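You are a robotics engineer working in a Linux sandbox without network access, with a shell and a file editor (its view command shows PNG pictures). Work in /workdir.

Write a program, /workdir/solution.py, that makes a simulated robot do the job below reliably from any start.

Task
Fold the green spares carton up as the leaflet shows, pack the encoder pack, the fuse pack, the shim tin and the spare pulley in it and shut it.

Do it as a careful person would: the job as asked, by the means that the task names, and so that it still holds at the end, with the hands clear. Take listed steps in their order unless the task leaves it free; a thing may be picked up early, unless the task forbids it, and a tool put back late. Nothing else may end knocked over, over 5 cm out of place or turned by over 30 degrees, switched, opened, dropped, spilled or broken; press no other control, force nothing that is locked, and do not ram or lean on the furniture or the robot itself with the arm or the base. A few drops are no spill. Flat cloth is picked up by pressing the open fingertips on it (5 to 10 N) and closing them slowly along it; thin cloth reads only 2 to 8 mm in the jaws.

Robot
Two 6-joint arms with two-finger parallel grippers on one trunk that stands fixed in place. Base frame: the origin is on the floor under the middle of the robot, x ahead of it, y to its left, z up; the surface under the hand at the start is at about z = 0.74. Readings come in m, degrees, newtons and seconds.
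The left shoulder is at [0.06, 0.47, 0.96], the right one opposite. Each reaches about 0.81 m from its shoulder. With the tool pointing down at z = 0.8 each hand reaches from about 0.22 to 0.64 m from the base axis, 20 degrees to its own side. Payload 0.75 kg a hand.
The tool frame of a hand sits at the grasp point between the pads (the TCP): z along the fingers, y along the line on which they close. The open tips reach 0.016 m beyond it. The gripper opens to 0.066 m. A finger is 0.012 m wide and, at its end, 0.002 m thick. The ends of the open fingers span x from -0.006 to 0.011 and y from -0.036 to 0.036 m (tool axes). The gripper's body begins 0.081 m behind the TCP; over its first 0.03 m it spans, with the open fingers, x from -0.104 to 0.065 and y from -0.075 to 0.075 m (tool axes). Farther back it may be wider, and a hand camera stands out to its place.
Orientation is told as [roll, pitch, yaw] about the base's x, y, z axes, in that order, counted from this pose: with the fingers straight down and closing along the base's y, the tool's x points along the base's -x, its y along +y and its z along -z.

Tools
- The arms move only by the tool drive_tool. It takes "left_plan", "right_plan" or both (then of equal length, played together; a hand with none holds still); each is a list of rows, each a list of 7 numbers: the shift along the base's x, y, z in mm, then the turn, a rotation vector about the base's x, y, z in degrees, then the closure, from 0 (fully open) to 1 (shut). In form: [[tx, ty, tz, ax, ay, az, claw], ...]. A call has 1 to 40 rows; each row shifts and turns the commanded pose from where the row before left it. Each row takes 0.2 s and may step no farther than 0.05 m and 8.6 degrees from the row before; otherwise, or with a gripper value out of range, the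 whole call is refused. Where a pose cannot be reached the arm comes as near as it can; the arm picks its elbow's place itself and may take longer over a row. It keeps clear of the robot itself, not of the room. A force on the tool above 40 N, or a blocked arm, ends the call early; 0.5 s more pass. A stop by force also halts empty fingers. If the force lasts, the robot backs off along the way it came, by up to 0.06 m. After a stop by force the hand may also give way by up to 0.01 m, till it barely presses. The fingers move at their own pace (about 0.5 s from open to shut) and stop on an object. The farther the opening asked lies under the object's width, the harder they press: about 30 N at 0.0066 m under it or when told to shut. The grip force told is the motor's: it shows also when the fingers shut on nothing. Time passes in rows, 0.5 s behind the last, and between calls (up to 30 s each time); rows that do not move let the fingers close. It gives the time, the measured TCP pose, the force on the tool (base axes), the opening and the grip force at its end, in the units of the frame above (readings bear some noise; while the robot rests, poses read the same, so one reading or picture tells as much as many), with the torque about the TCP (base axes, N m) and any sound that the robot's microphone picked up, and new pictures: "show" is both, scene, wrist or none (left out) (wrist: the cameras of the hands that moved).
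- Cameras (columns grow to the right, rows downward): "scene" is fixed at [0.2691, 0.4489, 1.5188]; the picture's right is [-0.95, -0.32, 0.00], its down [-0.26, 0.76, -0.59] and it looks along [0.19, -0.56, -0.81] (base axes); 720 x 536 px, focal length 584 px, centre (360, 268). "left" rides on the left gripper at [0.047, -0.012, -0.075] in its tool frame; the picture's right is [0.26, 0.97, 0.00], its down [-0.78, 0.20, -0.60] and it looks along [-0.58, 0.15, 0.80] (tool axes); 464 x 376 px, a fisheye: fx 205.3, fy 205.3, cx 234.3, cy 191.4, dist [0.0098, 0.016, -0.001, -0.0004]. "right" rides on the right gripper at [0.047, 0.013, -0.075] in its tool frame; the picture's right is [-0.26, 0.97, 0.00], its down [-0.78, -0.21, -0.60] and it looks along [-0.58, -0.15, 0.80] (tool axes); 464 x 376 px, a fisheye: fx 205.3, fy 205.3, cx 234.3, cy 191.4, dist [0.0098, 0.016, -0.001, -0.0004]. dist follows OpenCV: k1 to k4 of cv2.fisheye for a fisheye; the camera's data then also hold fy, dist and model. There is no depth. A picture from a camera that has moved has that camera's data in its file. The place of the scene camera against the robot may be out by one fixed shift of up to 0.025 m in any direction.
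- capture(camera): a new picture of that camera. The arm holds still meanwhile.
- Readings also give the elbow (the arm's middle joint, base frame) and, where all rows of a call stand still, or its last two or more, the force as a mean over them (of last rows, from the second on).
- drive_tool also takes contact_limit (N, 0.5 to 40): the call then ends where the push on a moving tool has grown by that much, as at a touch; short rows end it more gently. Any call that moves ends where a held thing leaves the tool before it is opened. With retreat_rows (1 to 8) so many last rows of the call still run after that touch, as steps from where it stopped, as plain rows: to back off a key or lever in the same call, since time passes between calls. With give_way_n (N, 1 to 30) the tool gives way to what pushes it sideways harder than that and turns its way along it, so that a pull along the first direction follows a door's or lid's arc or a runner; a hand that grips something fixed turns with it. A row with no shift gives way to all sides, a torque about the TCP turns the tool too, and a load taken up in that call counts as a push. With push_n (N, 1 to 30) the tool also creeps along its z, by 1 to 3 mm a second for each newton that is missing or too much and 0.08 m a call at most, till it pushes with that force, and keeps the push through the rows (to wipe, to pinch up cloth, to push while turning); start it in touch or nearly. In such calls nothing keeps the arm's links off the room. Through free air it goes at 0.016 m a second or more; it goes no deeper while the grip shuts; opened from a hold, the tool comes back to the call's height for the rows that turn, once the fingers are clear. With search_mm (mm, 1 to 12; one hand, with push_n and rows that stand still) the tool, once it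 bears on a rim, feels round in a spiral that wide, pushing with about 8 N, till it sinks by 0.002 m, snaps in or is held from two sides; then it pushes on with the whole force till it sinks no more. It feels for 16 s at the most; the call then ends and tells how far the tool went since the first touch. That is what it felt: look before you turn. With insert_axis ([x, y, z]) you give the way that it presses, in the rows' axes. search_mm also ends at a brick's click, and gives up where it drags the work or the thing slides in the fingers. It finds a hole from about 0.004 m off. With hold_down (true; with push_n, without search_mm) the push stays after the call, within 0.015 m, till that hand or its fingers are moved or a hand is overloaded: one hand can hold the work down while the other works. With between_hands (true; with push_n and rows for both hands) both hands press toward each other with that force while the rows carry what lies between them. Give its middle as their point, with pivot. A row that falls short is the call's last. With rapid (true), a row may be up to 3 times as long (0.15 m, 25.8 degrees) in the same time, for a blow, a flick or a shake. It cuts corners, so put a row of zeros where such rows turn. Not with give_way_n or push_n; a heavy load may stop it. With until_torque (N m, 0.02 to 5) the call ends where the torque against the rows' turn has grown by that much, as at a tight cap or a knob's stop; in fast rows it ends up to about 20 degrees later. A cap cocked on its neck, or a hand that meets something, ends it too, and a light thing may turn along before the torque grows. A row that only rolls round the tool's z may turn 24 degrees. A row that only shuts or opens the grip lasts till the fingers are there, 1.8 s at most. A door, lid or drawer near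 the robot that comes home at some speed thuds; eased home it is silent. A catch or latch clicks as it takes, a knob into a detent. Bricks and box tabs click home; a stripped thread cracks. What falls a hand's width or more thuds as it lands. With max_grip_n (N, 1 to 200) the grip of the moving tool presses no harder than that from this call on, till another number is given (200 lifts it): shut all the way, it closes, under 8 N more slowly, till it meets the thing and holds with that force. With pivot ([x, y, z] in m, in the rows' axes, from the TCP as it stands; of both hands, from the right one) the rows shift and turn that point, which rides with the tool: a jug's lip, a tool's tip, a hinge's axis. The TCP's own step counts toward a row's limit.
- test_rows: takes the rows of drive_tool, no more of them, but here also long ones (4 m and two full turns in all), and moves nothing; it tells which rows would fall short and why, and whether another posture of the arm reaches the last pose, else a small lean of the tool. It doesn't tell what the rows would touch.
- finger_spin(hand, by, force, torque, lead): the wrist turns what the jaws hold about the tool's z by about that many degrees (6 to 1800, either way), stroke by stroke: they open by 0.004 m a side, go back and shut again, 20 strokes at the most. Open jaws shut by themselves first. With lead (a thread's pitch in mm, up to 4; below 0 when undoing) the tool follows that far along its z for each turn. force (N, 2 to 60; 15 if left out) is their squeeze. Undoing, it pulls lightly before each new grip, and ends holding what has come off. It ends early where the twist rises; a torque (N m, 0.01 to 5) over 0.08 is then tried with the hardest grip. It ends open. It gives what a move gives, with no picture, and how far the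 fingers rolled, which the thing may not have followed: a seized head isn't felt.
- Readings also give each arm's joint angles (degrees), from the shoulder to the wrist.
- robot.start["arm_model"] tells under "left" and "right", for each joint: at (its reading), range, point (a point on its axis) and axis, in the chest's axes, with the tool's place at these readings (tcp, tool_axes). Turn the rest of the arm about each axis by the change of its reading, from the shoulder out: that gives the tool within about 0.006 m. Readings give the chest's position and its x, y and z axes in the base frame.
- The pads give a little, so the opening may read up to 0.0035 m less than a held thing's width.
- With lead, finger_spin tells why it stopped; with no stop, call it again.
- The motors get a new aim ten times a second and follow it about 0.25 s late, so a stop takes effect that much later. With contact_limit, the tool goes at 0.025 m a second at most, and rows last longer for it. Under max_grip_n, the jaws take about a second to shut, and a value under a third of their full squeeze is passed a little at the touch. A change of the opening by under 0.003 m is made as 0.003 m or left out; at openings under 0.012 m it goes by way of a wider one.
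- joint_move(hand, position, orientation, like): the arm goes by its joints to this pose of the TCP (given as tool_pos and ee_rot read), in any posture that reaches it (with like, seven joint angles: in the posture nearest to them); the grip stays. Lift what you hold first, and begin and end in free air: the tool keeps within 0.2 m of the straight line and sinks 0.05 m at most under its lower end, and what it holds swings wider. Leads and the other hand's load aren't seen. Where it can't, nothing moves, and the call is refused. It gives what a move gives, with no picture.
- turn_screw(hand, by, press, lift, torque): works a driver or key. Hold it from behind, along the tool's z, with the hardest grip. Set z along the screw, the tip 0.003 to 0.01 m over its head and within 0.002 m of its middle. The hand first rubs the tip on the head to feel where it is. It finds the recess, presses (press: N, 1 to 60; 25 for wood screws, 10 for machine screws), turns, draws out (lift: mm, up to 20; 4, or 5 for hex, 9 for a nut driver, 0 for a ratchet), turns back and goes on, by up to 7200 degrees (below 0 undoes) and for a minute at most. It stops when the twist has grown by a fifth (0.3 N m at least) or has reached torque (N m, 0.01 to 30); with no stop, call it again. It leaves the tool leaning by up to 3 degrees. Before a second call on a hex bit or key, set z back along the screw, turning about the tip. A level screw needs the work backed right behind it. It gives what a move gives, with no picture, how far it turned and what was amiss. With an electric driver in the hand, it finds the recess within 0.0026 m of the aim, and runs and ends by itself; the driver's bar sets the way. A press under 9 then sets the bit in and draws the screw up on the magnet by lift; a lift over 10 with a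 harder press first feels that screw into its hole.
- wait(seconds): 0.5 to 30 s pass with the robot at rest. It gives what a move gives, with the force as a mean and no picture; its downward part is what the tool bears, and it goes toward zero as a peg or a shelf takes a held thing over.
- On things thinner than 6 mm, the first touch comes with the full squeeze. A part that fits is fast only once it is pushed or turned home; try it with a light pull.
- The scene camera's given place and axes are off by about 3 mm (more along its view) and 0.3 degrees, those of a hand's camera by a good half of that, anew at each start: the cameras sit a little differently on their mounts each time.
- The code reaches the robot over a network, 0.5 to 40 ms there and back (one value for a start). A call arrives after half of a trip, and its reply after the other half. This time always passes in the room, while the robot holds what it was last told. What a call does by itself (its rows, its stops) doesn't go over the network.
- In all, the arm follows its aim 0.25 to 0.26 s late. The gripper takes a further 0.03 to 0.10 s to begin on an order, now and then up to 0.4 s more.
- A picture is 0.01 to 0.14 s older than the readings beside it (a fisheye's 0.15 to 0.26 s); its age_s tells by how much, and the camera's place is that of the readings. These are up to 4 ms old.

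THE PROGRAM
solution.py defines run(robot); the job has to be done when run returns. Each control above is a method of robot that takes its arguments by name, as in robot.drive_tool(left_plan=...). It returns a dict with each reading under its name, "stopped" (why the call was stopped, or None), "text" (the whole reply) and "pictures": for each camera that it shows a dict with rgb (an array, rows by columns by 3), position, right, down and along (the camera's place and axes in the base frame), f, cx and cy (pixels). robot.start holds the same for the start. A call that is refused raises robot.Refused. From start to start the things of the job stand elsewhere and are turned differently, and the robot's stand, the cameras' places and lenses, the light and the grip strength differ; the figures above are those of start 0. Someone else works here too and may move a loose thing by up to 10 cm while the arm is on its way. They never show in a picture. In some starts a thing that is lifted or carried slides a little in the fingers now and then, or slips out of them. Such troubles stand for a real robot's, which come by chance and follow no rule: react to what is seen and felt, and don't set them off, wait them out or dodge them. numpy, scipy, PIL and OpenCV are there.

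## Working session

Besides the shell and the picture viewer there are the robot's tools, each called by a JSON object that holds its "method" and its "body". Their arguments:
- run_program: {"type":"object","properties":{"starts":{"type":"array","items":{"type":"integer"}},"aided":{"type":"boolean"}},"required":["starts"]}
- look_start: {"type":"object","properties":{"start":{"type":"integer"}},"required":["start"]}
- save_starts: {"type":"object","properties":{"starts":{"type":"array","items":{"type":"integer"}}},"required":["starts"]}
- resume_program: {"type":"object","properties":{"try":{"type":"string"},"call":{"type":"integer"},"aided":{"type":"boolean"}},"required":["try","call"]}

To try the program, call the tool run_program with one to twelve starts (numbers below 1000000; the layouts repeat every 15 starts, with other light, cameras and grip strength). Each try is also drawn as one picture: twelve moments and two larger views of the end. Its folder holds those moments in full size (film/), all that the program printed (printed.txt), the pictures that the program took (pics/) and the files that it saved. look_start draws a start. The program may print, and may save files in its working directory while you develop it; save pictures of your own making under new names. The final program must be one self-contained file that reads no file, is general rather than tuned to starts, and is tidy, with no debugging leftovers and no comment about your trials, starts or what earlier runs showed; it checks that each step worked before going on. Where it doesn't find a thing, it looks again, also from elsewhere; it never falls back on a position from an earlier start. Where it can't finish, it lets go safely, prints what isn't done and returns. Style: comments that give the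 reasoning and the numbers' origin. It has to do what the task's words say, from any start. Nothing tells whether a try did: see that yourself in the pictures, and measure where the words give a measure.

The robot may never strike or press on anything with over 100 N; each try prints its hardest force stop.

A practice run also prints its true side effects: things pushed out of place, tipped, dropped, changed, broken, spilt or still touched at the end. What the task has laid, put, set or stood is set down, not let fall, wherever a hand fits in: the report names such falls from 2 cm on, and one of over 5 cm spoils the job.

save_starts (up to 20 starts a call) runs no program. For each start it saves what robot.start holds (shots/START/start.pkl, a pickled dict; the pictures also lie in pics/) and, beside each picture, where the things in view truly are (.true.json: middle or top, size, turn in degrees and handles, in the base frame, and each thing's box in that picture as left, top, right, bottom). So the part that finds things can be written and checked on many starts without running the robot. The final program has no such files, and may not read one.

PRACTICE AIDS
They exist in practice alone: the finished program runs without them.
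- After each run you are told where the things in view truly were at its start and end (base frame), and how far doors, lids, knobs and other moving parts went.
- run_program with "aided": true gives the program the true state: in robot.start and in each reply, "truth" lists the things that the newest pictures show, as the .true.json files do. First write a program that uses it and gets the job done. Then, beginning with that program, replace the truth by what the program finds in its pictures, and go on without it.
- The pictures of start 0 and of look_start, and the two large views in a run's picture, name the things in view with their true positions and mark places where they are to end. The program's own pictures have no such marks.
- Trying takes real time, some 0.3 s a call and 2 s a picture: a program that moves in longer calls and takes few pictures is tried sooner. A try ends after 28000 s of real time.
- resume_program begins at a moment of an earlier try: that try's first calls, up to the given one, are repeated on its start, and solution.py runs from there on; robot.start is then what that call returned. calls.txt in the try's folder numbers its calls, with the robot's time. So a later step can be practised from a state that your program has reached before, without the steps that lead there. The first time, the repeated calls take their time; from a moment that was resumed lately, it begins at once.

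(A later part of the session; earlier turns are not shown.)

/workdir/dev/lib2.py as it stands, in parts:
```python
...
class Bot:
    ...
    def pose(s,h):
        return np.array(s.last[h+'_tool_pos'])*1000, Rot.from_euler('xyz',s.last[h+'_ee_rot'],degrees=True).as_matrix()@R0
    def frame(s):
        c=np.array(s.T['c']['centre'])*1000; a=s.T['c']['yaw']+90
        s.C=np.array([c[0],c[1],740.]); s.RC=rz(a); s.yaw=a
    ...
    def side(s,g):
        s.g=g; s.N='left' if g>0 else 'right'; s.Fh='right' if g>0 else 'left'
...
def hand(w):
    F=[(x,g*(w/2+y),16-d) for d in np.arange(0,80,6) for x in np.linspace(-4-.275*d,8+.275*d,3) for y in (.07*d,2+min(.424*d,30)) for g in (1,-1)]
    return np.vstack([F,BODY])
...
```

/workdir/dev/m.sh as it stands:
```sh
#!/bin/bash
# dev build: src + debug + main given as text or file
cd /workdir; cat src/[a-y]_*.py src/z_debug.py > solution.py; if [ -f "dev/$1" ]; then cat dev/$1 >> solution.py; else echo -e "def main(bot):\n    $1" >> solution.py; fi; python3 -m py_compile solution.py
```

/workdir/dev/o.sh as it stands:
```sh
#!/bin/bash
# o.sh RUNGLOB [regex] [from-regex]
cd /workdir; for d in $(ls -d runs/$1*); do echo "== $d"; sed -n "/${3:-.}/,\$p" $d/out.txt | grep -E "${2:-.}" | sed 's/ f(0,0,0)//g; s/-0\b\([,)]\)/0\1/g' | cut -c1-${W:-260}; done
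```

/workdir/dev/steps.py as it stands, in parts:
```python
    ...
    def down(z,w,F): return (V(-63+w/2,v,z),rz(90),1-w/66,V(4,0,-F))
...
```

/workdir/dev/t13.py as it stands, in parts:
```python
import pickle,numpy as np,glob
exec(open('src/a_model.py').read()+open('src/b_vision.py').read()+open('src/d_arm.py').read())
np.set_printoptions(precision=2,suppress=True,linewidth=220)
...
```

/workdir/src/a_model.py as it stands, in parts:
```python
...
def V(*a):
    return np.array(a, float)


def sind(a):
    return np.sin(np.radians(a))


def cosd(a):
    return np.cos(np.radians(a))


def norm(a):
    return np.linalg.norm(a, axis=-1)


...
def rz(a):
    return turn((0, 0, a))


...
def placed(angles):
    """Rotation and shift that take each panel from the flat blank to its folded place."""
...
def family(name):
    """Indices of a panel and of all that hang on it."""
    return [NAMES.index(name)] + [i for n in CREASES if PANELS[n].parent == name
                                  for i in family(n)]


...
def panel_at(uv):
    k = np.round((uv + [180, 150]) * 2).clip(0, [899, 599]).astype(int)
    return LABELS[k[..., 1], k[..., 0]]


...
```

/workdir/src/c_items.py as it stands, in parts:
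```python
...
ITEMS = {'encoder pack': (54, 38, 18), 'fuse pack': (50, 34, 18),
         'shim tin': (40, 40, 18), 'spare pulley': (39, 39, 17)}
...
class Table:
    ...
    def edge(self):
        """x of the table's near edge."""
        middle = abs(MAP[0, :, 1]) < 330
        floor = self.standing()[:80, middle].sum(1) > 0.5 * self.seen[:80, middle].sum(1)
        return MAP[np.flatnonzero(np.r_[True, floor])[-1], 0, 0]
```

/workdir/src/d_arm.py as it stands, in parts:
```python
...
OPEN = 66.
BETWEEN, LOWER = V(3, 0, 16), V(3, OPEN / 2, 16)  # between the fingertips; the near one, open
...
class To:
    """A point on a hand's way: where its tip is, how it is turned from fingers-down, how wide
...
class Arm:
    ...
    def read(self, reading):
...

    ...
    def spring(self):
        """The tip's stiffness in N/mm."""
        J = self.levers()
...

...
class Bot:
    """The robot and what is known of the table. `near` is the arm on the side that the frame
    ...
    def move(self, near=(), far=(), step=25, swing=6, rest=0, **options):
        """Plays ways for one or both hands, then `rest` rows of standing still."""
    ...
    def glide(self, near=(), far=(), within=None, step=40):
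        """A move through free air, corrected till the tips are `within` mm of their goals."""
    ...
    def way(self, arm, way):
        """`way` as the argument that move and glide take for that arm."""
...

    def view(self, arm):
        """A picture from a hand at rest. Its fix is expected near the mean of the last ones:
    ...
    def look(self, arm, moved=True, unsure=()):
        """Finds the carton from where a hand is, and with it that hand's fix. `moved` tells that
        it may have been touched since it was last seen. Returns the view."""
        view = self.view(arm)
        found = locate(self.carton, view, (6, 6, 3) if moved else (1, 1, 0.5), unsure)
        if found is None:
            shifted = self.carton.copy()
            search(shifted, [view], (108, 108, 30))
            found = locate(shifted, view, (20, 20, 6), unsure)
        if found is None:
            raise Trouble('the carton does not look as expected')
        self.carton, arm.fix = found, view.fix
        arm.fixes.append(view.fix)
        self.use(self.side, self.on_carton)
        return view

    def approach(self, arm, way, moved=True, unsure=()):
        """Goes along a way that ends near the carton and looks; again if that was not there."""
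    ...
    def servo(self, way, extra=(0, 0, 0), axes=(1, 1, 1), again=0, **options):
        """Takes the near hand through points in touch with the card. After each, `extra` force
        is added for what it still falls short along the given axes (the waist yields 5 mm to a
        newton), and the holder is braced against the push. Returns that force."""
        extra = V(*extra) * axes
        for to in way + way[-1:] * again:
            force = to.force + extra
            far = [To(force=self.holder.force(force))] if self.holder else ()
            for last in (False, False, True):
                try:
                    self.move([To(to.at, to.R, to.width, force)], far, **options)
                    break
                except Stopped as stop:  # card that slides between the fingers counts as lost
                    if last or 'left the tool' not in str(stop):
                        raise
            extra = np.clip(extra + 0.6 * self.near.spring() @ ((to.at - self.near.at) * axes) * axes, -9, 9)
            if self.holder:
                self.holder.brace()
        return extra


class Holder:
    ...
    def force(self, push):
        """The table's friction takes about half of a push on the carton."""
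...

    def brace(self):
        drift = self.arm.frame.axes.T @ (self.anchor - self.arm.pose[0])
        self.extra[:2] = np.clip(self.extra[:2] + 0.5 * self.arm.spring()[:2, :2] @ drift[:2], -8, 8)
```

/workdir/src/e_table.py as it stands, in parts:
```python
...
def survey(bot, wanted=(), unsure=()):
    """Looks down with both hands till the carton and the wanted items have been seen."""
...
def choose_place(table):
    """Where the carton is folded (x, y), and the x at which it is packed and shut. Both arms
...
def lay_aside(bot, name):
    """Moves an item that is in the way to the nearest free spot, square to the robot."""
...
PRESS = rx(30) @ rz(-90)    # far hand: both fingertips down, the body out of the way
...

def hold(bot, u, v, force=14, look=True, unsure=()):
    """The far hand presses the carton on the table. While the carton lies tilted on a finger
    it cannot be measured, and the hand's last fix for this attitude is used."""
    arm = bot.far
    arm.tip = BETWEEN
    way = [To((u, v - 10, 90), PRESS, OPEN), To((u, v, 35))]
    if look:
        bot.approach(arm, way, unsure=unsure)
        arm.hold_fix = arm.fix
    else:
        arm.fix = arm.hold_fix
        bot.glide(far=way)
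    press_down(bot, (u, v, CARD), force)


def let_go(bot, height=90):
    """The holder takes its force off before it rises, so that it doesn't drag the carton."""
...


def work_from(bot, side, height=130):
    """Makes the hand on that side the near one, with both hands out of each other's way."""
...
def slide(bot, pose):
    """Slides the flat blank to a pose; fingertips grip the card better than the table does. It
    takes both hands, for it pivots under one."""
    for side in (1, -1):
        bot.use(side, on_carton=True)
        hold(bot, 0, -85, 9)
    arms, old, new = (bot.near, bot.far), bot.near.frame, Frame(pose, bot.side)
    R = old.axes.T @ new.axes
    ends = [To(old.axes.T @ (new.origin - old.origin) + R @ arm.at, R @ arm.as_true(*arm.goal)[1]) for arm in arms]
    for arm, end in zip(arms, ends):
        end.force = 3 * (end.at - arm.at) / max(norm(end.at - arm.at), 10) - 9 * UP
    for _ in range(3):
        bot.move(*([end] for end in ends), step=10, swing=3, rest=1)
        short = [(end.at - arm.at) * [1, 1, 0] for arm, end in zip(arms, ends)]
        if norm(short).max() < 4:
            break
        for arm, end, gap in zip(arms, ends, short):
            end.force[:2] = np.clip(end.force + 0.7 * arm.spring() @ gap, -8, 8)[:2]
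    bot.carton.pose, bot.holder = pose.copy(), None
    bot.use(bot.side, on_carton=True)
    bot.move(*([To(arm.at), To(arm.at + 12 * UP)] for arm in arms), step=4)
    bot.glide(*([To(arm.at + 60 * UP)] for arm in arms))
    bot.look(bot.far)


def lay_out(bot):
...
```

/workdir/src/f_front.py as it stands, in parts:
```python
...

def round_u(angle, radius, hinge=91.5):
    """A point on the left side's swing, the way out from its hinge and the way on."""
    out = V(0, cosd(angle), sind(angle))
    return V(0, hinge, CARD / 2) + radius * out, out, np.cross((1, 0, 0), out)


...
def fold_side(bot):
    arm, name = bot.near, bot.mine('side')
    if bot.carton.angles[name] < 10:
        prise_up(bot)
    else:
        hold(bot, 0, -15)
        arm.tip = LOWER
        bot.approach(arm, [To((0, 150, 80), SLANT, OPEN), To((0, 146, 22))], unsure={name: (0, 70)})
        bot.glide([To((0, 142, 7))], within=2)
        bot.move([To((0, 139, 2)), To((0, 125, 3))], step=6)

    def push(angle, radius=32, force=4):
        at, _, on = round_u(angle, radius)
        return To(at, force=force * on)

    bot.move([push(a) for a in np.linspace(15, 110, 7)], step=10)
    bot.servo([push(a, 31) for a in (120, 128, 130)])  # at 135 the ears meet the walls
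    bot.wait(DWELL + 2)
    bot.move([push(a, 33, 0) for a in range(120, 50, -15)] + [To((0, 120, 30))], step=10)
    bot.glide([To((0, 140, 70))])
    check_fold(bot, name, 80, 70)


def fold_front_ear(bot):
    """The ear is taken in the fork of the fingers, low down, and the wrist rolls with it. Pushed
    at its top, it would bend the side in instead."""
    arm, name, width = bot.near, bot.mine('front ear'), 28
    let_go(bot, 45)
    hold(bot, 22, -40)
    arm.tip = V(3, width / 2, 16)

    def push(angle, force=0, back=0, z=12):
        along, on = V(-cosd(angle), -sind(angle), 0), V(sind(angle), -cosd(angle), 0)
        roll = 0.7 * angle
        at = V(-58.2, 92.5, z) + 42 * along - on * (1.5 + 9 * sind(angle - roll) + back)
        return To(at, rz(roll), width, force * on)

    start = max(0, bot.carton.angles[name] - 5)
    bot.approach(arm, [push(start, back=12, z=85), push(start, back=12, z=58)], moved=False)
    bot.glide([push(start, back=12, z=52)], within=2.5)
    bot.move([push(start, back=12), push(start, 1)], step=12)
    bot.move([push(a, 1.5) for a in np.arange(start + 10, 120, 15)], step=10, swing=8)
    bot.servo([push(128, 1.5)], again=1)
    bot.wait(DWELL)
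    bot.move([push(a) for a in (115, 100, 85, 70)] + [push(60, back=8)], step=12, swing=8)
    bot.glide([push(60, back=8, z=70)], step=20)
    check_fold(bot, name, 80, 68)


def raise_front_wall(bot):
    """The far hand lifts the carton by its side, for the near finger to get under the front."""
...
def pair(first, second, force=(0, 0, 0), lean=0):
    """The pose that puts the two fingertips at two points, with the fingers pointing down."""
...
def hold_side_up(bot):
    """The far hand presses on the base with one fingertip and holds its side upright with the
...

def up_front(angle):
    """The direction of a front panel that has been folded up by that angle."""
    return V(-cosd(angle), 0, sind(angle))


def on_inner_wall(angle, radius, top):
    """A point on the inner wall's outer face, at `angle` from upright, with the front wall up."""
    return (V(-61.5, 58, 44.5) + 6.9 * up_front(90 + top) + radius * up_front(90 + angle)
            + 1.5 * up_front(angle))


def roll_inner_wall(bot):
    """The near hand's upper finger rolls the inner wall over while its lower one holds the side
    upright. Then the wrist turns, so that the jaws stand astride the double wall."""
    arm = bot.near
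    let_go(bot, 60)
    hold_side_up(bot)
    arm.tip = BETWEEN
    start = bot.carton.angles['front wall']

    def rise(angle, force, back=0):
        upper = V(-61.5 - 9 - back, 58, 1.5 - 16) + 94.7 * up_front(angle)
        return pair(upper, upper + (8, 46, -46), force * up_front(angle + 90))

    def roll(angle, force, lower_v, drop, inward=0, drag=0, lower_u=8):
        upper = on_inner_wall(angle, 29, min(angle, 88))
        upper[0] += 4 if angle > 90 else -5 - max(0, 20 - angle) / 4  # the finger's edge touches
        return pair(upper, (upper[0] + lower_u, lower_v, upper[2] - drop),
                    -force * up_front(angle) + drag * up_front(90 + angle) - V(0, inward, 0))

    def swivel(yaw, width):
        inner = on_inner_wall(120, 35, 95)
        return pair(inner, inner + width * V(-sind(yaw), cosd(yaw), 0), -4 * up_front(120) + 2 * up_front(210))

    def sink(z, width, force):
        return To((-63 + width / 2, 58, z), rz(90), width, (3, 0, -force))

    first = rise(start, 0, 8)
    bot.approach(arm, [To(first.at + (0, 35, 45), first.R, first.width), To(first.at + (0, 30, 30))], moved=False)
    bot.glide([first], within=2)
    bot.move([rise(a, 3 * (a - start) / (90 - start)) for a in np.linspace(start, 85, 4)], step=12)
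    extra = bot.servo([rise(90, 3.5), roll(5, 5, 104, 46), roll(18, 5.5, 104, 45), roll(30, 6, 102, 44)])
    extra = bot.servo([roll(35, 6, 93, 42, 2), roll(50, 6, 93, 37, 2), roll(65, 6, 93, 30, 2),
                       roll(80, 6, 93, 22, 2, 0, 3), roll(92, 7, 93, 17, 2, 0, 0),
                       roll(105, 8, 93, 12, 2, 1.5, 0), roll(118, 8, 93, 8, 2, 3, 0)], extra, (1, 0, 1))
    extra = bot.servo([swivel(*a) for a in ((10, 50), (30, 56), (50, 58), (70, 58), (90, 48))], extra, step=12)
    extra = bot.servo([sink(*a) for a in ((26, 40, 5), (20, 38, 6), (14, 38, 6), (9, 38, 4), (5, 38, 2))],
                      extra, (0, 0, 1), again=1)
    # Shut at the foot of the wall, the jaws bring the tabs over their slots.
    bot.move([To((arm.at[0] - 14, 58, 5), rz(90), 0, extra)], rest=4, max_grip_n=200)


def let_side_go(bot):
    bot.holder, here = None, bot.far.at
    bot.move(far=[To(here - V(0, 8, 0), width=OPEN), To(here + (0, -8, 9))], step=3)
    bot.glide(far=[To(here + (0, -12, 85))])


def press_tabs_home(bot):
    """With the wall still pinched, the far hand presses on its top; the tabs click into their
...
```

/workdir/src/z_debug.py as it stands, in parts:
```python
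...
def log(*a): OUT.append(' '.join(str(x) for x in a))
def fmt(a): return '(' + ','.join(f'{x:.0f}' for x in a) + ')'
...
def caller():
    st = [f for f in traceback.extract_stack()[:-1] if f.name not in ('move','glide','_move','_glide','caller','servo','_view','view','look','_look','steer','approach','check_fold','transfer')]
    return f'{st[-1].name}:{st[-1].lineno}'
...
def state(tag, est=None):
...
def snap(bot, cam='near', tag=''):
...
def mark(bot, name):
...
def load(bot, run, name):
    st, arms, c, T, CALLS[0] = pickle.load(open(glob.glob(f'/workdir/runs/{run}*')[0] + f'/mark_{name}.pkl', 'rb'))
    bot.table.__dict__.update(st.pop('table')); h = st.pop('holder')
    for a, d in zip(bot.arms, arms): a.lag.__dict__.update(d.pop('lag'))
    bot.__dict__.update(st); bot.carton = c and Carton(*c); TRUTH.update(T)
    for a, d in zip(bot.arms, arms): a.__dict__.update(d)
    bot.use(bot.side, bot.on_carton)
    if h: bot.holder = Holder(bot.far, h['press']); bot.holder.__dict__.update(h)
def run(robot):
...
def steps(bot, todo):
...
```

```bash
cd /workdir; dev/o.sh 044_start6 . 'MARK front' | grep -vE 'let_go|work_from'; dev/o.sh 044_start6 'MARK|check_fold|ear:'  | grep -E '>>|MARK'; grep -E "roll[0-9]|rise|turn[0-9]|down[0-9]|hold|side" runs/034*/out.txt | cut -c1-200 | head -30
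```

```text
== runs/044_start6
MARK front call 167 t 306.7
[314] hold_side_up:1380 L(22,-73,59) e(-0.5,2.3,3.2) F(2,2,3) w66/0 
   >> #24 hold_side_up:1380 l m0.90 fix(1.7,0.6,-1.1,-0.4,-1.5,0.3) true (391,49,-3) est (4.2,2.2,0.6)  ls=75 rs=72 lfe=79 rfe=78 lbe=-1 fw=50 wt=1 iw=1 llw=1
[315] hold_side_up:1381 L(23,-76,52) e(0.6,0.1,0.2) F(3,3,2) w66/0 
[316] press_down:1138 L(22,-76,18) e(0.4,-0.0,2.1) F(2,2,3) w66/0 
[317] press_down:1139 L(21,-76,8) e(-0.9,-0.6,1.1) f(0,0,-6) F(4,1,14) w65/0 
[318] press_down:1142 L(21,-76,8) e(-0.0,-0.1,0.0) f(0,0,-15) F(6,5,11) w66/0 
[320] hold_side_up:1384 L(21,-73,8) e(-0.8,-4.9,0.0) f(0,1,-15) F(-12,-13,23) w50/0 
[321] roll_inner_wall:1426 R(-135,112,67) e(-1.6,1.1,-0.0) F(-2,2,2) w66/0 
   >> #25 roll_inner_wall:1426 r m0.82 fix(-5.6,-1.2,-6.9,-2.9,-2.8,3.3) true (391,50,-3) est (4.5,1.5,0.6)  ls=88~75 rs=72 lfe=85~76 rfe=78 lbe=-1 fw=50 wt=1 iw=1 llw=1
[323] roll_inner_wall:1427 R(-134,82,35) e(-0.2,0.7,-1.5) F(-2,4,4) w66/0 
[325] roll_inner_wall:1428 R(-71,83,55) e(3.6,2.3,-1.7) f(3,0,0) F(-7,4,3) w66/0 
[325] roll_inner_wall:1429 R(-61,85,56) e(5.0,3.7,-1.2) f(4,0,0) F(-8,6,3) w66/0 L(21,-72,8) e(-0.4,-4.3,0.3) f(-2,1,-15) F(-3,-7,22) w50/0 
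[326] roll_inner_wall:1429 R(-59,85,55) e(5.8,3.8,-1.9) f(5,-1,0) F(-8,6,2) w66/0 L(21,-72,8) e(-0.3,-4.0,0.2) f(-3,1,-15) F(-7,-10,23) w50/0 
[327] roll_inner_wall:1429 R(-53,84,55) e(0.6,3.1,-2.0) f(4,-1,-1) F(-9,7,5) w66/0 L(21,-72,8) e(-0.2,-3.9,0.2) f(-3,1,-15) F(-5,-9,23) w50/0 
[328] roll_inner_wall:1429 R(-47,81,53) e(-1.3,1.1,-1.4) f(4,-3,-2) F(-10,8,6) w63/1 L(22,-72,8) e(-0.0,-3.8,0.3) f(-3,1,-15) F(-10,-15,23) w50/0 
[329] roll_inner_wall:1430 R(-42,79,51) e(0.8,3.5,-2.4) f(5,-2,-3) F(-11,7,8) w56/4 L(22,-72,8) e(0.1,-3.8,0.4) f(-4,0,-15) F(-8,-13,23) w50/0 
[330] roll_inner_wall:1430 R(-36,80,46) e(0.0,0.0,0.0) F(-2,2,3) w50/3 L(22,-72,9) e(0.0,0.0,0.0) F(-7,-7,3) w52/0 STOP stopped in row 1 (right hand): the held thing left the tool; the commanded  
[332] roll_inner_wall:1430 R(-29,75,56) e(6.8,-0.2,5.4) f(2,-2,-2) F(-2,3,-5) w51/3 L(24,-75,9) e(2.7,-2.5,-0.3) f(-4,-1,-15) F(6,1,9) w51/0 
[333] roll_inner_wall:1430 R(-30,75,52) e(1.0,-0.9,5.9) f(0,-2,-5) F(-5,8,6) w46/4 L(25,-75,9) e(2.8,-2.9,-0.5) f(-4,-1,-15) F(12,5,12) w51/0 
[335] roll_inner_wall:1430 R(-30,74,45) e(0.0,0.0,0.0) F(1,0,2) w42/1 L(24,-77,9) e(0.0,0.0,0.0) F(-8,-7,1) w52/0 STOP stopped in row 2 (right hand): the held thing left the tool; the commanded  
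[336] roll_inner_wall:1430 R(-30,75,43) e(0.2,-0.8,2.1) f(1,-2,-9) F(-2,1,2) w42/2 L(24,-77,9) e(-0.2,-0.2,-0.4) f(-5,-1,-15) F(1,-2,9) w52/0 
[337] roll_inner_wall:1430 R(-30,76,32) e(-8.0,0.3,-4.8) f(0,-2,-12) F(-7,7,7) w40/1 L(24,-77,9) e(-0.2,-0.2,-0.5) f(-5,-1,-15) F(-1,-4,11) w52/0 
[338] roll_inner_wall:1430 R(-25,77,29) e(-3.2,1.5,-4.2) f(1,-2,-13) F(-6,7,7) w37/0 L(24,-77,9) e(-0.3,-0.2,-0.4) f(-6,-1,-15) F(-3,-7,11) w52/0 
[339] roll_inner_wall:1430 R(-25,78,28) e(-0.7,2.4,-0.3) f(1,-2,-11) F(-5,9,6) w36/0 L(24,-77,9) e(-0.4,-0.2,-0.5) f(-6,0,-15) F(7,0,11) w51/0 
[340] roll_inner_wall:1433 R(-23,84,32) e(4.7,1.1,4.1) f(2,0,-7) F(-2,2,3) w51/0 L(23,-76,9) e(-1.0,0.1,-0.3) f(-7,-1,-15) F(2,-3,10) w52/0 
[341] roll_inner_wall:1433 R(-31,83,30) e(6.7,1.0,2.6) f(2,-1,-9) F(6,-10,-1) w56/0 L(23,-76,9) e(-1.1,0.1,-0.4) f(-7,0,-15) F(12,2,13) w51/0 
[343] roll_inner_wall:1433 R(-38,82,30) e(7.6,5.0,2.4) f(0,0,-9) F(5,-4,0) w57/1 L(23,-76,9) e(-1.5,0.1,-0.4) f(-7,0,-15) F(7,0,11) w51/0 
[344] roll_inner_wall:1433 R(-47,82,20) e(4.3,14.1,-7.3) f(0,-3,-12) F(-8,20,6) w58/4 L(23,-78,9) e(-1.7,-1.5,-0.2) f(-7,1,-15) F(-1,-9,13) w51/0 
[346] roll_inner_wall:1433 R(-61,65,17) e(-13.4,6.6,-10.4) f(2,-8,-12) F(-17,32,4) w49/6 L(31,-89,9) e(6.8,-12.8,-0.2) f(-7,5,-15) F(3,-17,12) w54/8 
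[346] roll_inner_wall:1434 R(-63,64,17) e(-20.2,5.5,-9.0) f(3,0,-12) F(-22,29,11) w43/8 L(33,-91,9) e(8.5,-14.0,-0.6) f(-8,4,-15) F(13,-7,14) w54/8 
[348] roll_inner_wall:1434 R(-62,63,15) e(-17.7,5.4,-5.1) f(3,0,-6) F(-13,13,12) w41/9 L(34,-91,9) e(9.9,-14.7,-0.4) f(-8,6,-15) F(8,-16,12) w54/8 
[349] roll_inner_wall:1434 R(-62,63,14) e(-17.5,5.0,-0.3) f(3,0,-3) F(-13,15,14) w41/11 L(34,-91,9) e(10.0,-14.9,-0.4) f(-9,9,-15) F(13,-15,12) w54/8 
[350] roll_inner_wall:1434 R(-63,62,13) e(0.0,0.0,0.0) F(-1,4,2) w38/2 L(36,-92,9) e(0.0,0.0,0.0) F(11,8,2) w52/2 STOP stopped in row 1 (left hand): the arm was blocked (hand on something outsid 
FAIL stopped in row 1 (left hand): the arm was blocked (hand on something outside); the commanded pose is now the measured one 842
END t=350 calls=202 pics=26 real=410 cpu=9 from 14:48:55
MARK aside call 27 t 47.4
MARK out call 44 t 72.3
MARK side1 call 79 t 145.8
MARK side2 call 100 t 184.8
   >> #15 fold_front_ear:1313 l m0.91 fix(1.5,-1.6,-0.3,-1.1,-1.2,-0.1) true (391,42,1) est (4.9,1.9,0.6)  ls=81 rs=77 lfe=-1 rfe=-1 lbe=-1 llw=1
   >> #16 fold_front_ear:1321 l m0.86 fix(0.5,-0.5,0.2,-0.7,-1.1,-0.1) true (391,41,1) est (2.3,4.8,0.8)  ls=78 rs=77 lfe=76 rfe=-1 lbe=-1 llw=1
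MARK ear1 call 119 t 218.4
   >> #18 fold_front_ear:1313 r m0.91 fix(0.3,4.8,-2.2,-0.5,-3.7,3.0) true (391,40,1) est (0.8,0.9,0.1)  ls=78 rs=77 lfe=76 rfe=-1 lbe=-1 llw=1
   >> #19 fold_front_ear:1321 r m0.89 fix(0.3,3.4,-2.6,-1.0,-3.8,3.0) true (391,41,1) est (-0.8,-2.1,0.4)  ls=78 rs=72 lfe=76 rfe=75 lbe=-1 llw=1
MARK ear2 call 139 t 257.7
MARK front call 167 t 306.7
[264.9] rise L p[-65.8  80.3  60.8] e[ 8.9 -0.7  3.9] F[-7.  4.  4.] w66/0
[265.7] roll0 I[0. 0. 0.] L p[-54.9  81.9  60.3] e[11.6  0.9  3.1] F[-7.  3.  3.] w66/0 R p[ 11.1 -70.    7.2] e[-3.9 -1.  -0.1] F[ 9.  5. 14.] w48/0
[266.4] roll1 I[-3.  2.  1.] L p[-54.1  82.4  59.8] e[10.5  1.4  2.4] F[-8.  2.  4.] w66/0 R p[ 11.1 -70.2   7.2] e[-3.9 -1.2 -0.1] F[ 9.  8. 14.] w49/0
[267.2] roll2 I[-6.  4.  2.] L p[-48.   83.3  57.3] e[5.3 2.3 0.7] F[-8.  3.  5.] w66/0 R p[ 11.1 -70.5   7.2] e[-3.9 -1.5 -0.1] F[ 9. 10. 14.] w49/0
[268.4] roll3 I[-7.  4.  2.] L p[-41.9  82.9  53.4] e[ 3.9  2.9 -0.9] F[-7.  4.  8.] w64/2 R p[ 10.8 -70.8   7.5] e[-4.2 -1.8  0.2] F[ 9. 11. 13.] w49/1
[269.4] roll0 I[-7.  4.  3.] L p[-40.7  79.   51.6] e[ 2.5  3.5 -2.1] F[-8.  7.  8.] w55/2 R p[ 10.8 -71.    7.5] e[-4.2 -2.   0.2] F[-1. -0. 14.] w49/0
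[270.6] roll1 I[-9.  4.  6.] L p[-40.2  75.9  48.9] e[-4.3  0.4 -1.3] F[-7. 10.  9.] w49/2 R p[ 11.2 -71.9   7.5] e[-3.8 -2.9  0.2] F[-5. -1. 13.] w49/0
[271.9] roll0 I[-8.  4.  5.] L p[-39.1  74.4  42.3] e[-8.5 -1.1 -3.7] F[-6.  7.  6.] w47/1 R p[ 11.4 -72.6   7.3] e[-3.6 -3.6  0. ] F[-7. -4. 16.] w49/0
[273.4] roll1 I[-6.  4.  5.] L p[-40.1  75.1  37.1] e[-10.2  -0.4  -4.1] F[-2.  5.  3.] w42/0 R p[ 11.5 -72.8   7.3] e[-3.5 -3.8  0. ] F[-6. -3. 16.] w49/0
[274.4] roll2 I[-3.  4.  4.] L p[-35.1  72.2  32.6] e[-13.5  -3.3  -4.1] F[-8.  6. 11.] w40/3 R p[ 11.6 -72.7   7.3] e[-3.4 -3.7  0. ] F[ 6.  8. 16.] w49/1
[275.3] roll0 I[2. 4. 2.] L p[-24.6  79.   24.6] e[-2.4  3.5 -8.1] F[-5.  3.  8.] w37/2 R p[ 11.6 -72.6   7.3] e[-3.4 -3.6 -0. ] F[ 8.  9. 16.] w49/1
[276.3] roll1 I[-1.  4.  8.] L p[-24.4  81.7  23.7] e[-0.1  6.2 -4.8] F[-4.  7.  7.] w37/0 R p[ 11.4 -72.9   7.3] e[-3.6 -3.9  0. ] F[-5. -2. 16.] w49/0
!! near turn0 I[-2.  0. 11.] {'hands': 7}
[278.5] turn0 I[-2.  0. 11.] L p[-31.6  83.7  30.3] e[-1.   1.  -2.1] F[-2. 10.  3.] w51/0 R p[ 11.4 -72.8   7.3] e[-3.6 -3.8  0. ] F[ 0.  3. 15.] w49/0
!! near turn1 I[-2. -0. 12.] {'hands': 6}
[280.0] turn1 I[-2. -0. 12.] L p[-42.2  81.8  30. ] e[-1.9 -0.4 -2.5] F[11. -8. -1.] w56/1 R p[ 11.3 -72.8   7.3] e[-3.7 -3.8  0. ] F[-5. -1. 15.] w49/0
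!! near turn2 I[-2.  1. 12.] {'hands': 6}
[281.4] turn2 I[-2.  1. 12.] L p[-51.   75.8  32.5] e[-3.2 -0.2  0. ] F[-3.  9.  2.] w56/0 R p[ 11.4 -72.8   7.3] e[-3.6 -3.8  0. ] F[ 1.  3. 15.] w49/0
!! near turn3 I[-1. -0. 11.] {'hands': 6}
[282.8] turn3 I[-1. -0. 11.] L p[-58.1  66.7  30.7] e[-5.5 -0.9 -1.8] F[-4. 10.  5.] w56/0 R p[ 11.4 -72.8   7.3] e[-3.6 -3.8  0. ] F[ 3.  3. 15.] w49/0
!! near turn4 I[ 0. -1. 11.] {'hands': 5}
[284.1] turn4 I[ 0. -1. 11.] L p[-56.4  55.4  30.8] e[-7.1 -2.6 -1.7] F[-6. 11.  4.] w46/0 R p[ 11.4 -72.6   7.3] e[-3.6 -3.6 -0. ] F[ 8.  9. 15.] w49/0
```

```bash
cd /workdir; python3 - <<'E'
import cv2,glob,numpy as np
ims=[]
for r in ('044_start13','044_start6'):
    f=sorted(glob.glob(f'runs/{r}/film/*'))
    print([x.split('/')[-1] for x in f])
    ims.append(cv2.imread(f[-1]))
print(ims[0].shape)
cv2.imwrite('/tmp/m.png',np.hstack([cv2.resize(i,(700,int(700*i.shape[0]/i.shape[1]))) for i in ims]))
E
```

```text
['00_0s.png', '01_18s.png', '02_41s.png', '03_64s.png', '04_81s.png', '05_104s.png', '06_124s.png', '07_161s.png', '08_199s.png', '09_249s.png', '10_319s.png', '11_366s.png']
['00_0s.png', '01_23s.png', '02_44s.png', '03_68s.png', '04_87s.png', '05_109s.png', '06_141s.png', '07_166s.png', '08_202s.png', '09_252s.png', '10_302s.png', '11_350s.png']
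(400, 640, 3)
```

View /tmp/m.png

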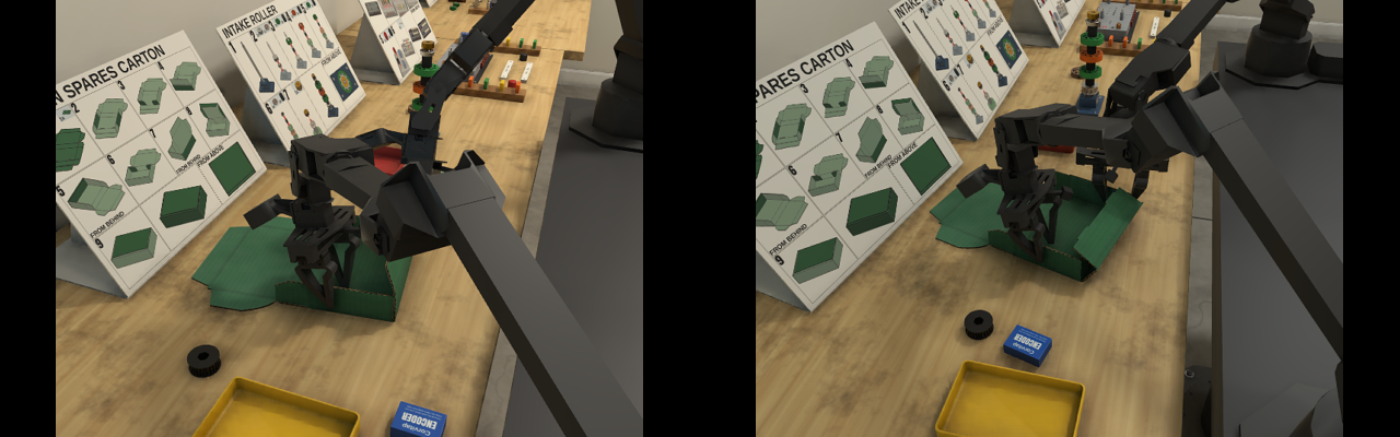

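```bash
cd /workdir; python3 - <<'E'
s=open('src/f_front.py').read()
s=s.replace('''def round_u(angle''','''# A finger's edges, from the middle of its tip's inner edge, for a hand that points down.
FINGER = np.array([(x, y, z) for z in np.arange(0, 70, 2.) for x in (-5 - 0.206 * z, 0, 5 + 0.305 * z)
                   for y in (0.07 * z, 2 + min(0.412 * z, 30))])


def touch(name, angles, u, v, R, fingers=(1,)):
    """Where a fingertip is when the finger (1 the near one, -1 the other) just touches a panel's
    outer face, the tip being over the point (u, v) of the flat blank; and the way to push."""
    Q, t = placed(angles)[name]
    points = np.vstack([FINGER * [1, side, 1] for side in fingers]) @ R.T @ Q + [u, v, 0]
    on = np.isin(panel_at(points[:, :2]), family(name))
    return Q @ V(u, v, -points[on, 2].max()) + t, Q[:, 2]


def round_u(angle''')
s=s.replace("bot.servo([push(a, 31) for a in (120, 128, 130)])  # at 135 the ears meet the walls","bot.servo([push(a, 31) for a in (120, 130, 138, 138)])  # it stops at some 135")
s=s.replace("at = V(-58.2, 92.5, z) + 42 * along - on","at = V(-58.2, 92.5, z) + (40 + max(0, angle - 70) / 10) * along - on")
s=s.replace("        return To(at, rz(roll), width, force * on)","        return To(at, rz(roll), width, force * (on + along * (angle > 80)))  # drawing the side in, not out")
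s=s.replace("bot.servo([push(128, 1.5)], again=1)","bot.servo([push(133, 1.5)], again=1)")
a=s.index('def on_inner_wall'); b=s.index('def let_side_go')
s=s[:a]+'''def roll_inner_wall(bot):
    """The near hand's upper finger rolls the inner wall over while its lower one holds the side
    upright. Then the wrist turns, so that the jaws stand astride the double wall."""
    arm = bot.near
    let_go(bot, 60)
    hold_side_up(bot)
    arm.tip = BETWEEN
    start = bot.carton.angles['front wall']

    def roll(angle, lower, force, drag=0, inward=0, v=None, back=0):
        """`angle` is the sum of the three creases, `lower` the way from tip to tip."""
        angles = {'front wall': min(angle, 90), 'wall top': np.clip(angle - 90, 0, 92), 'inner wall': max(angle - 182, 0)}
        to = pair(np.zeros(3), lower)
        upper, on = touch('inner wall', angles, -140, v, to.R, (-1,))
        to.at = to.at + upper - back * on
        to.force = force * on + drag * np.cross((0, -1, 0), on) - V(0, inward, 0)
        return to

    def corner(angle, lead, drop, lower_v, *forces, back=0):
        across = np.sqrt(OPEN ** 2 - lead ** 2 - drop ** 2)
        return roll(angle, V(lead, across, -drop), *forces, v=lower_v - across, back=back)

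    def swivel(yaw, width):
        return roll(210, width * V(-sind(yaw), cosd(yaw), 0), 6, 3, v=40 + yaw / 5)

    def sink(z, width, force):
        return To((-63 + width / 2, 58, z), rz(90), width, (3, 0, -force))

    first = corner(start, 20, 44, 118, 0, back=7)
    bot.approach(arm, [To(first.at + (0, 30, 45), first.R, OPEN), To(first.at + (0, 25, 30))], moved=False)
    bot.glide([first], within=2)
    bot.move([corner(a, 20, 44, 118, 2.5 * (a - start) / (90 - start)) for a in np.linspace(start, 80, 4)], step=12)
    extra = bot.servo([corner(87, 20, 44, 116, 2.5), corner(88, 20, 44, 104, 2.5, 0, 2), corner(89, 20, 44, 93, 3, 0, 3)], again=1)
    extra = bot.servo([corner(100, 18, 44, 93, 5, 0, 2), corner(120, 14, 42, 93, 6, 0, 2), corner(140, 8, 37, 93, 6, 0, 2),
                       corner(155, 6, 30, 93, 6, 0, 2), corner(170, 3, 22, 93, 6, 0, 2), corner(182, 0, 17, 93, 7, 1, 2),
                       corner(195, 0, 12, 93, 8, 2, 2), corner(208, 0, 8, 93, 8, 3, 2)], extra, (1, 0, 1))
    mark(bot, 'hooked')
    extra = bot.servo([swivel(*a) for a in ((10, 66), (30, 66), (50, 66), (70, 62), (90, 50))], extra, step=12)
    extra = bot.servo([sink(*a) for a in ((26, 40, 5), (20, 38, 6), (14, 38, 6), (9, 38, 4), (5, 38, 2))],
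                      extra, (0, 0, 1), again=1)
    # Shut at the foot of the wall, the jaws bring the tabs over their slots.
    bot.move([To((arm.at[0] - 14, 58, 5), rz(90), 0, extra)], rest=4, max_grip_n=200)


'''+s[b:]
s=s.replace('''def up_front(angle):
    """The direction of a front panel that has been folded up by that angle."""
    return V(-cosd(angle), 0, sind(angle))


''','')
open('src/f_front.py','w').write(s)

s=open('src/e_table.py').read()
s=s.replace('''def hold(bot, u, v, force=14, look=True, unsure=()):''','''def hold(bot, u, v, force=14, look=True, yaw=0):''')
s=s.replace("way = [To((u, v - 10, 90), PRESS, OPEN), To((u, v, 35))]","way = [To((u, v - 10, 90), rz(yaw) @ PRESS, OPEN), To((u, v, 35))]")
s=s.replace("bot.approach(arm, way, unsure=unsure)","bot.approach(arm, way)")
s=s.replace("        hold(bot, 0, -85, 9)\n","        hold(bot, 0, -85, 9, yaw=10 - side * bot.carton.pose[2] / 2)  # the wrist is near the end of its roll\n")
open('src/e_table.py','w').write(s)

s=open('src/d_arm.py').read()
s=s.replace('''            force = to.force + extra
            far = [To(force=self.holder.force(force))] if self.holder else ()
            for last in (False, False, True):
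                try:
                    self.move([To(to.at, to.R, to.width, force)], far, **options)''','''            force, at, far = to.force + extra, to.at, ()
            if self.holder:
                at, far = at + self.holder.drift(), [To(force=self.holder.force(force))]
            for last in (False, False, True):
                try:
                    self.move([To(at, to.R, to.width, force)], far, **options)''')
s=s.replace("((to.at - self.near.at) * axes)","((at - self.near.at) * axes)")
s=s.replace('''    def brace(self):
        drift = self.arm.frame.axes.T @ (self.anchor - self.arm.pose[0])
        self.extra[:2] = np.clip(self.extra[:2] + 0.5 * self.arm.spring()[:2, :2] @ drift[:2], -8, 8)''','''    def drift(self):
        """How far the carton has been pushed along with the hand."""
        return self.arm.frame.axes.T @ (self.arm.pose[0] - self.anchor) * [1, 1, 0]

    def brace(self):
        self.extra[:2] = np.clip(self.extra - 0.5 * self.arm.spring() @ self.drift(), -8, 8)[:2]''')
s=s.replace('''        arm.fixes.append(view.fix)
''','''        arm.fixes.append(view.fix)
        if self.holder:
            self.holder.anchor = self.holder.arm.pose[0]
''')
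open('src/d_arm.py','w').write(s)

s=open('src/z_debug.py').read()
s+='''
SNAP = set()
_s = Bot.servo
def _servo(s, way, extra=(0, 0, 0), axes=(1, 1, 1), again=0, **o):
    who = caller().split(':')[0]
    if who not in SNAP: return _s(s, way, extra, axes, again, **o)
    for to in way + way[-1:] * again: extra = _s(s, [to], extra, axes, 0, **o); snap(s, 'near', fmt(extra))
    return extra
Bot.servo = _servo
def resume(bot, todo):
    t = bot.robot.start['t']
    if t > 1:
        import re
        for f in sorted(glob.glob('/workdir/runs/*/out.txt'))[::-1]:
            m = [n for n, T in re.findall(r'MARK (\\S+) call \\d+ t (\\S+)', open(f).read()) if abs(float(T) - t) < .06]
            if m and norm(pickle.load(open(f[:-7] + f'mark_{m[0]}.pkl', 'rb'))[1][0]['pose'][0] - bot.arms[0].pose[0]) < 1: break
        else: raise Exception('no mark')
        load(bot, f.split('/')[-2] + '/', m[0]); log('FROM', f, m[0]); todo = todo[[n for n, _ in todo].index(m[0]) + 1:]
    steps(bot, todo)
def begin(bot):
    survey(bot,ITEMS); bot.place=choose_place(bot.table); log('place',bot.place,bot.table.edge(),{k[:3]:fmt(v) for k,v in bot.table.items.items()}); state('survey',bot.carton)
    for n in ITEMS: lay_aside(bot,n); log('aside',n,fmt(bot.table.items[n]))
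'''
s=s.replace("glob.glob(f'/workdir/runs/{run}*')[0] + f'/mark","glob.glob(f'/workdir/runs/{run}' + '*' * (run[-1] != '/'))[0] + f'/mark")
s=s.replace("'check_fold','transfer')","'check_fold','transfer','_servo')")
open('src/z_debug.py','w').write(s)
E
cat > dev/x3.py <<'E'
SNAP.update(['roll_inner_wall'])
def main(bot):
    resume(bot,[('aside',lambda:begin(bot)),('out',lambda:lay_out(bot)),
      ('side1',lambda:(work_from(bot,-1),fold_side(bot))),('side2',lambda:(work_from(bot,1),fold_side(bot))),('ear1',lambda:fold_front_ear(bot)),
      ('ear2',lambda:(work_from(bot,-1),fold_front_ear(bot))),('front',lambda:raise_front_wall(bot)),('rolled',lambda:roll_inner_wall(bot)),('locked',lambda:press_tabs_home(bot))])
E
dev/m.sh x3.py
```

```text
(no output)
```

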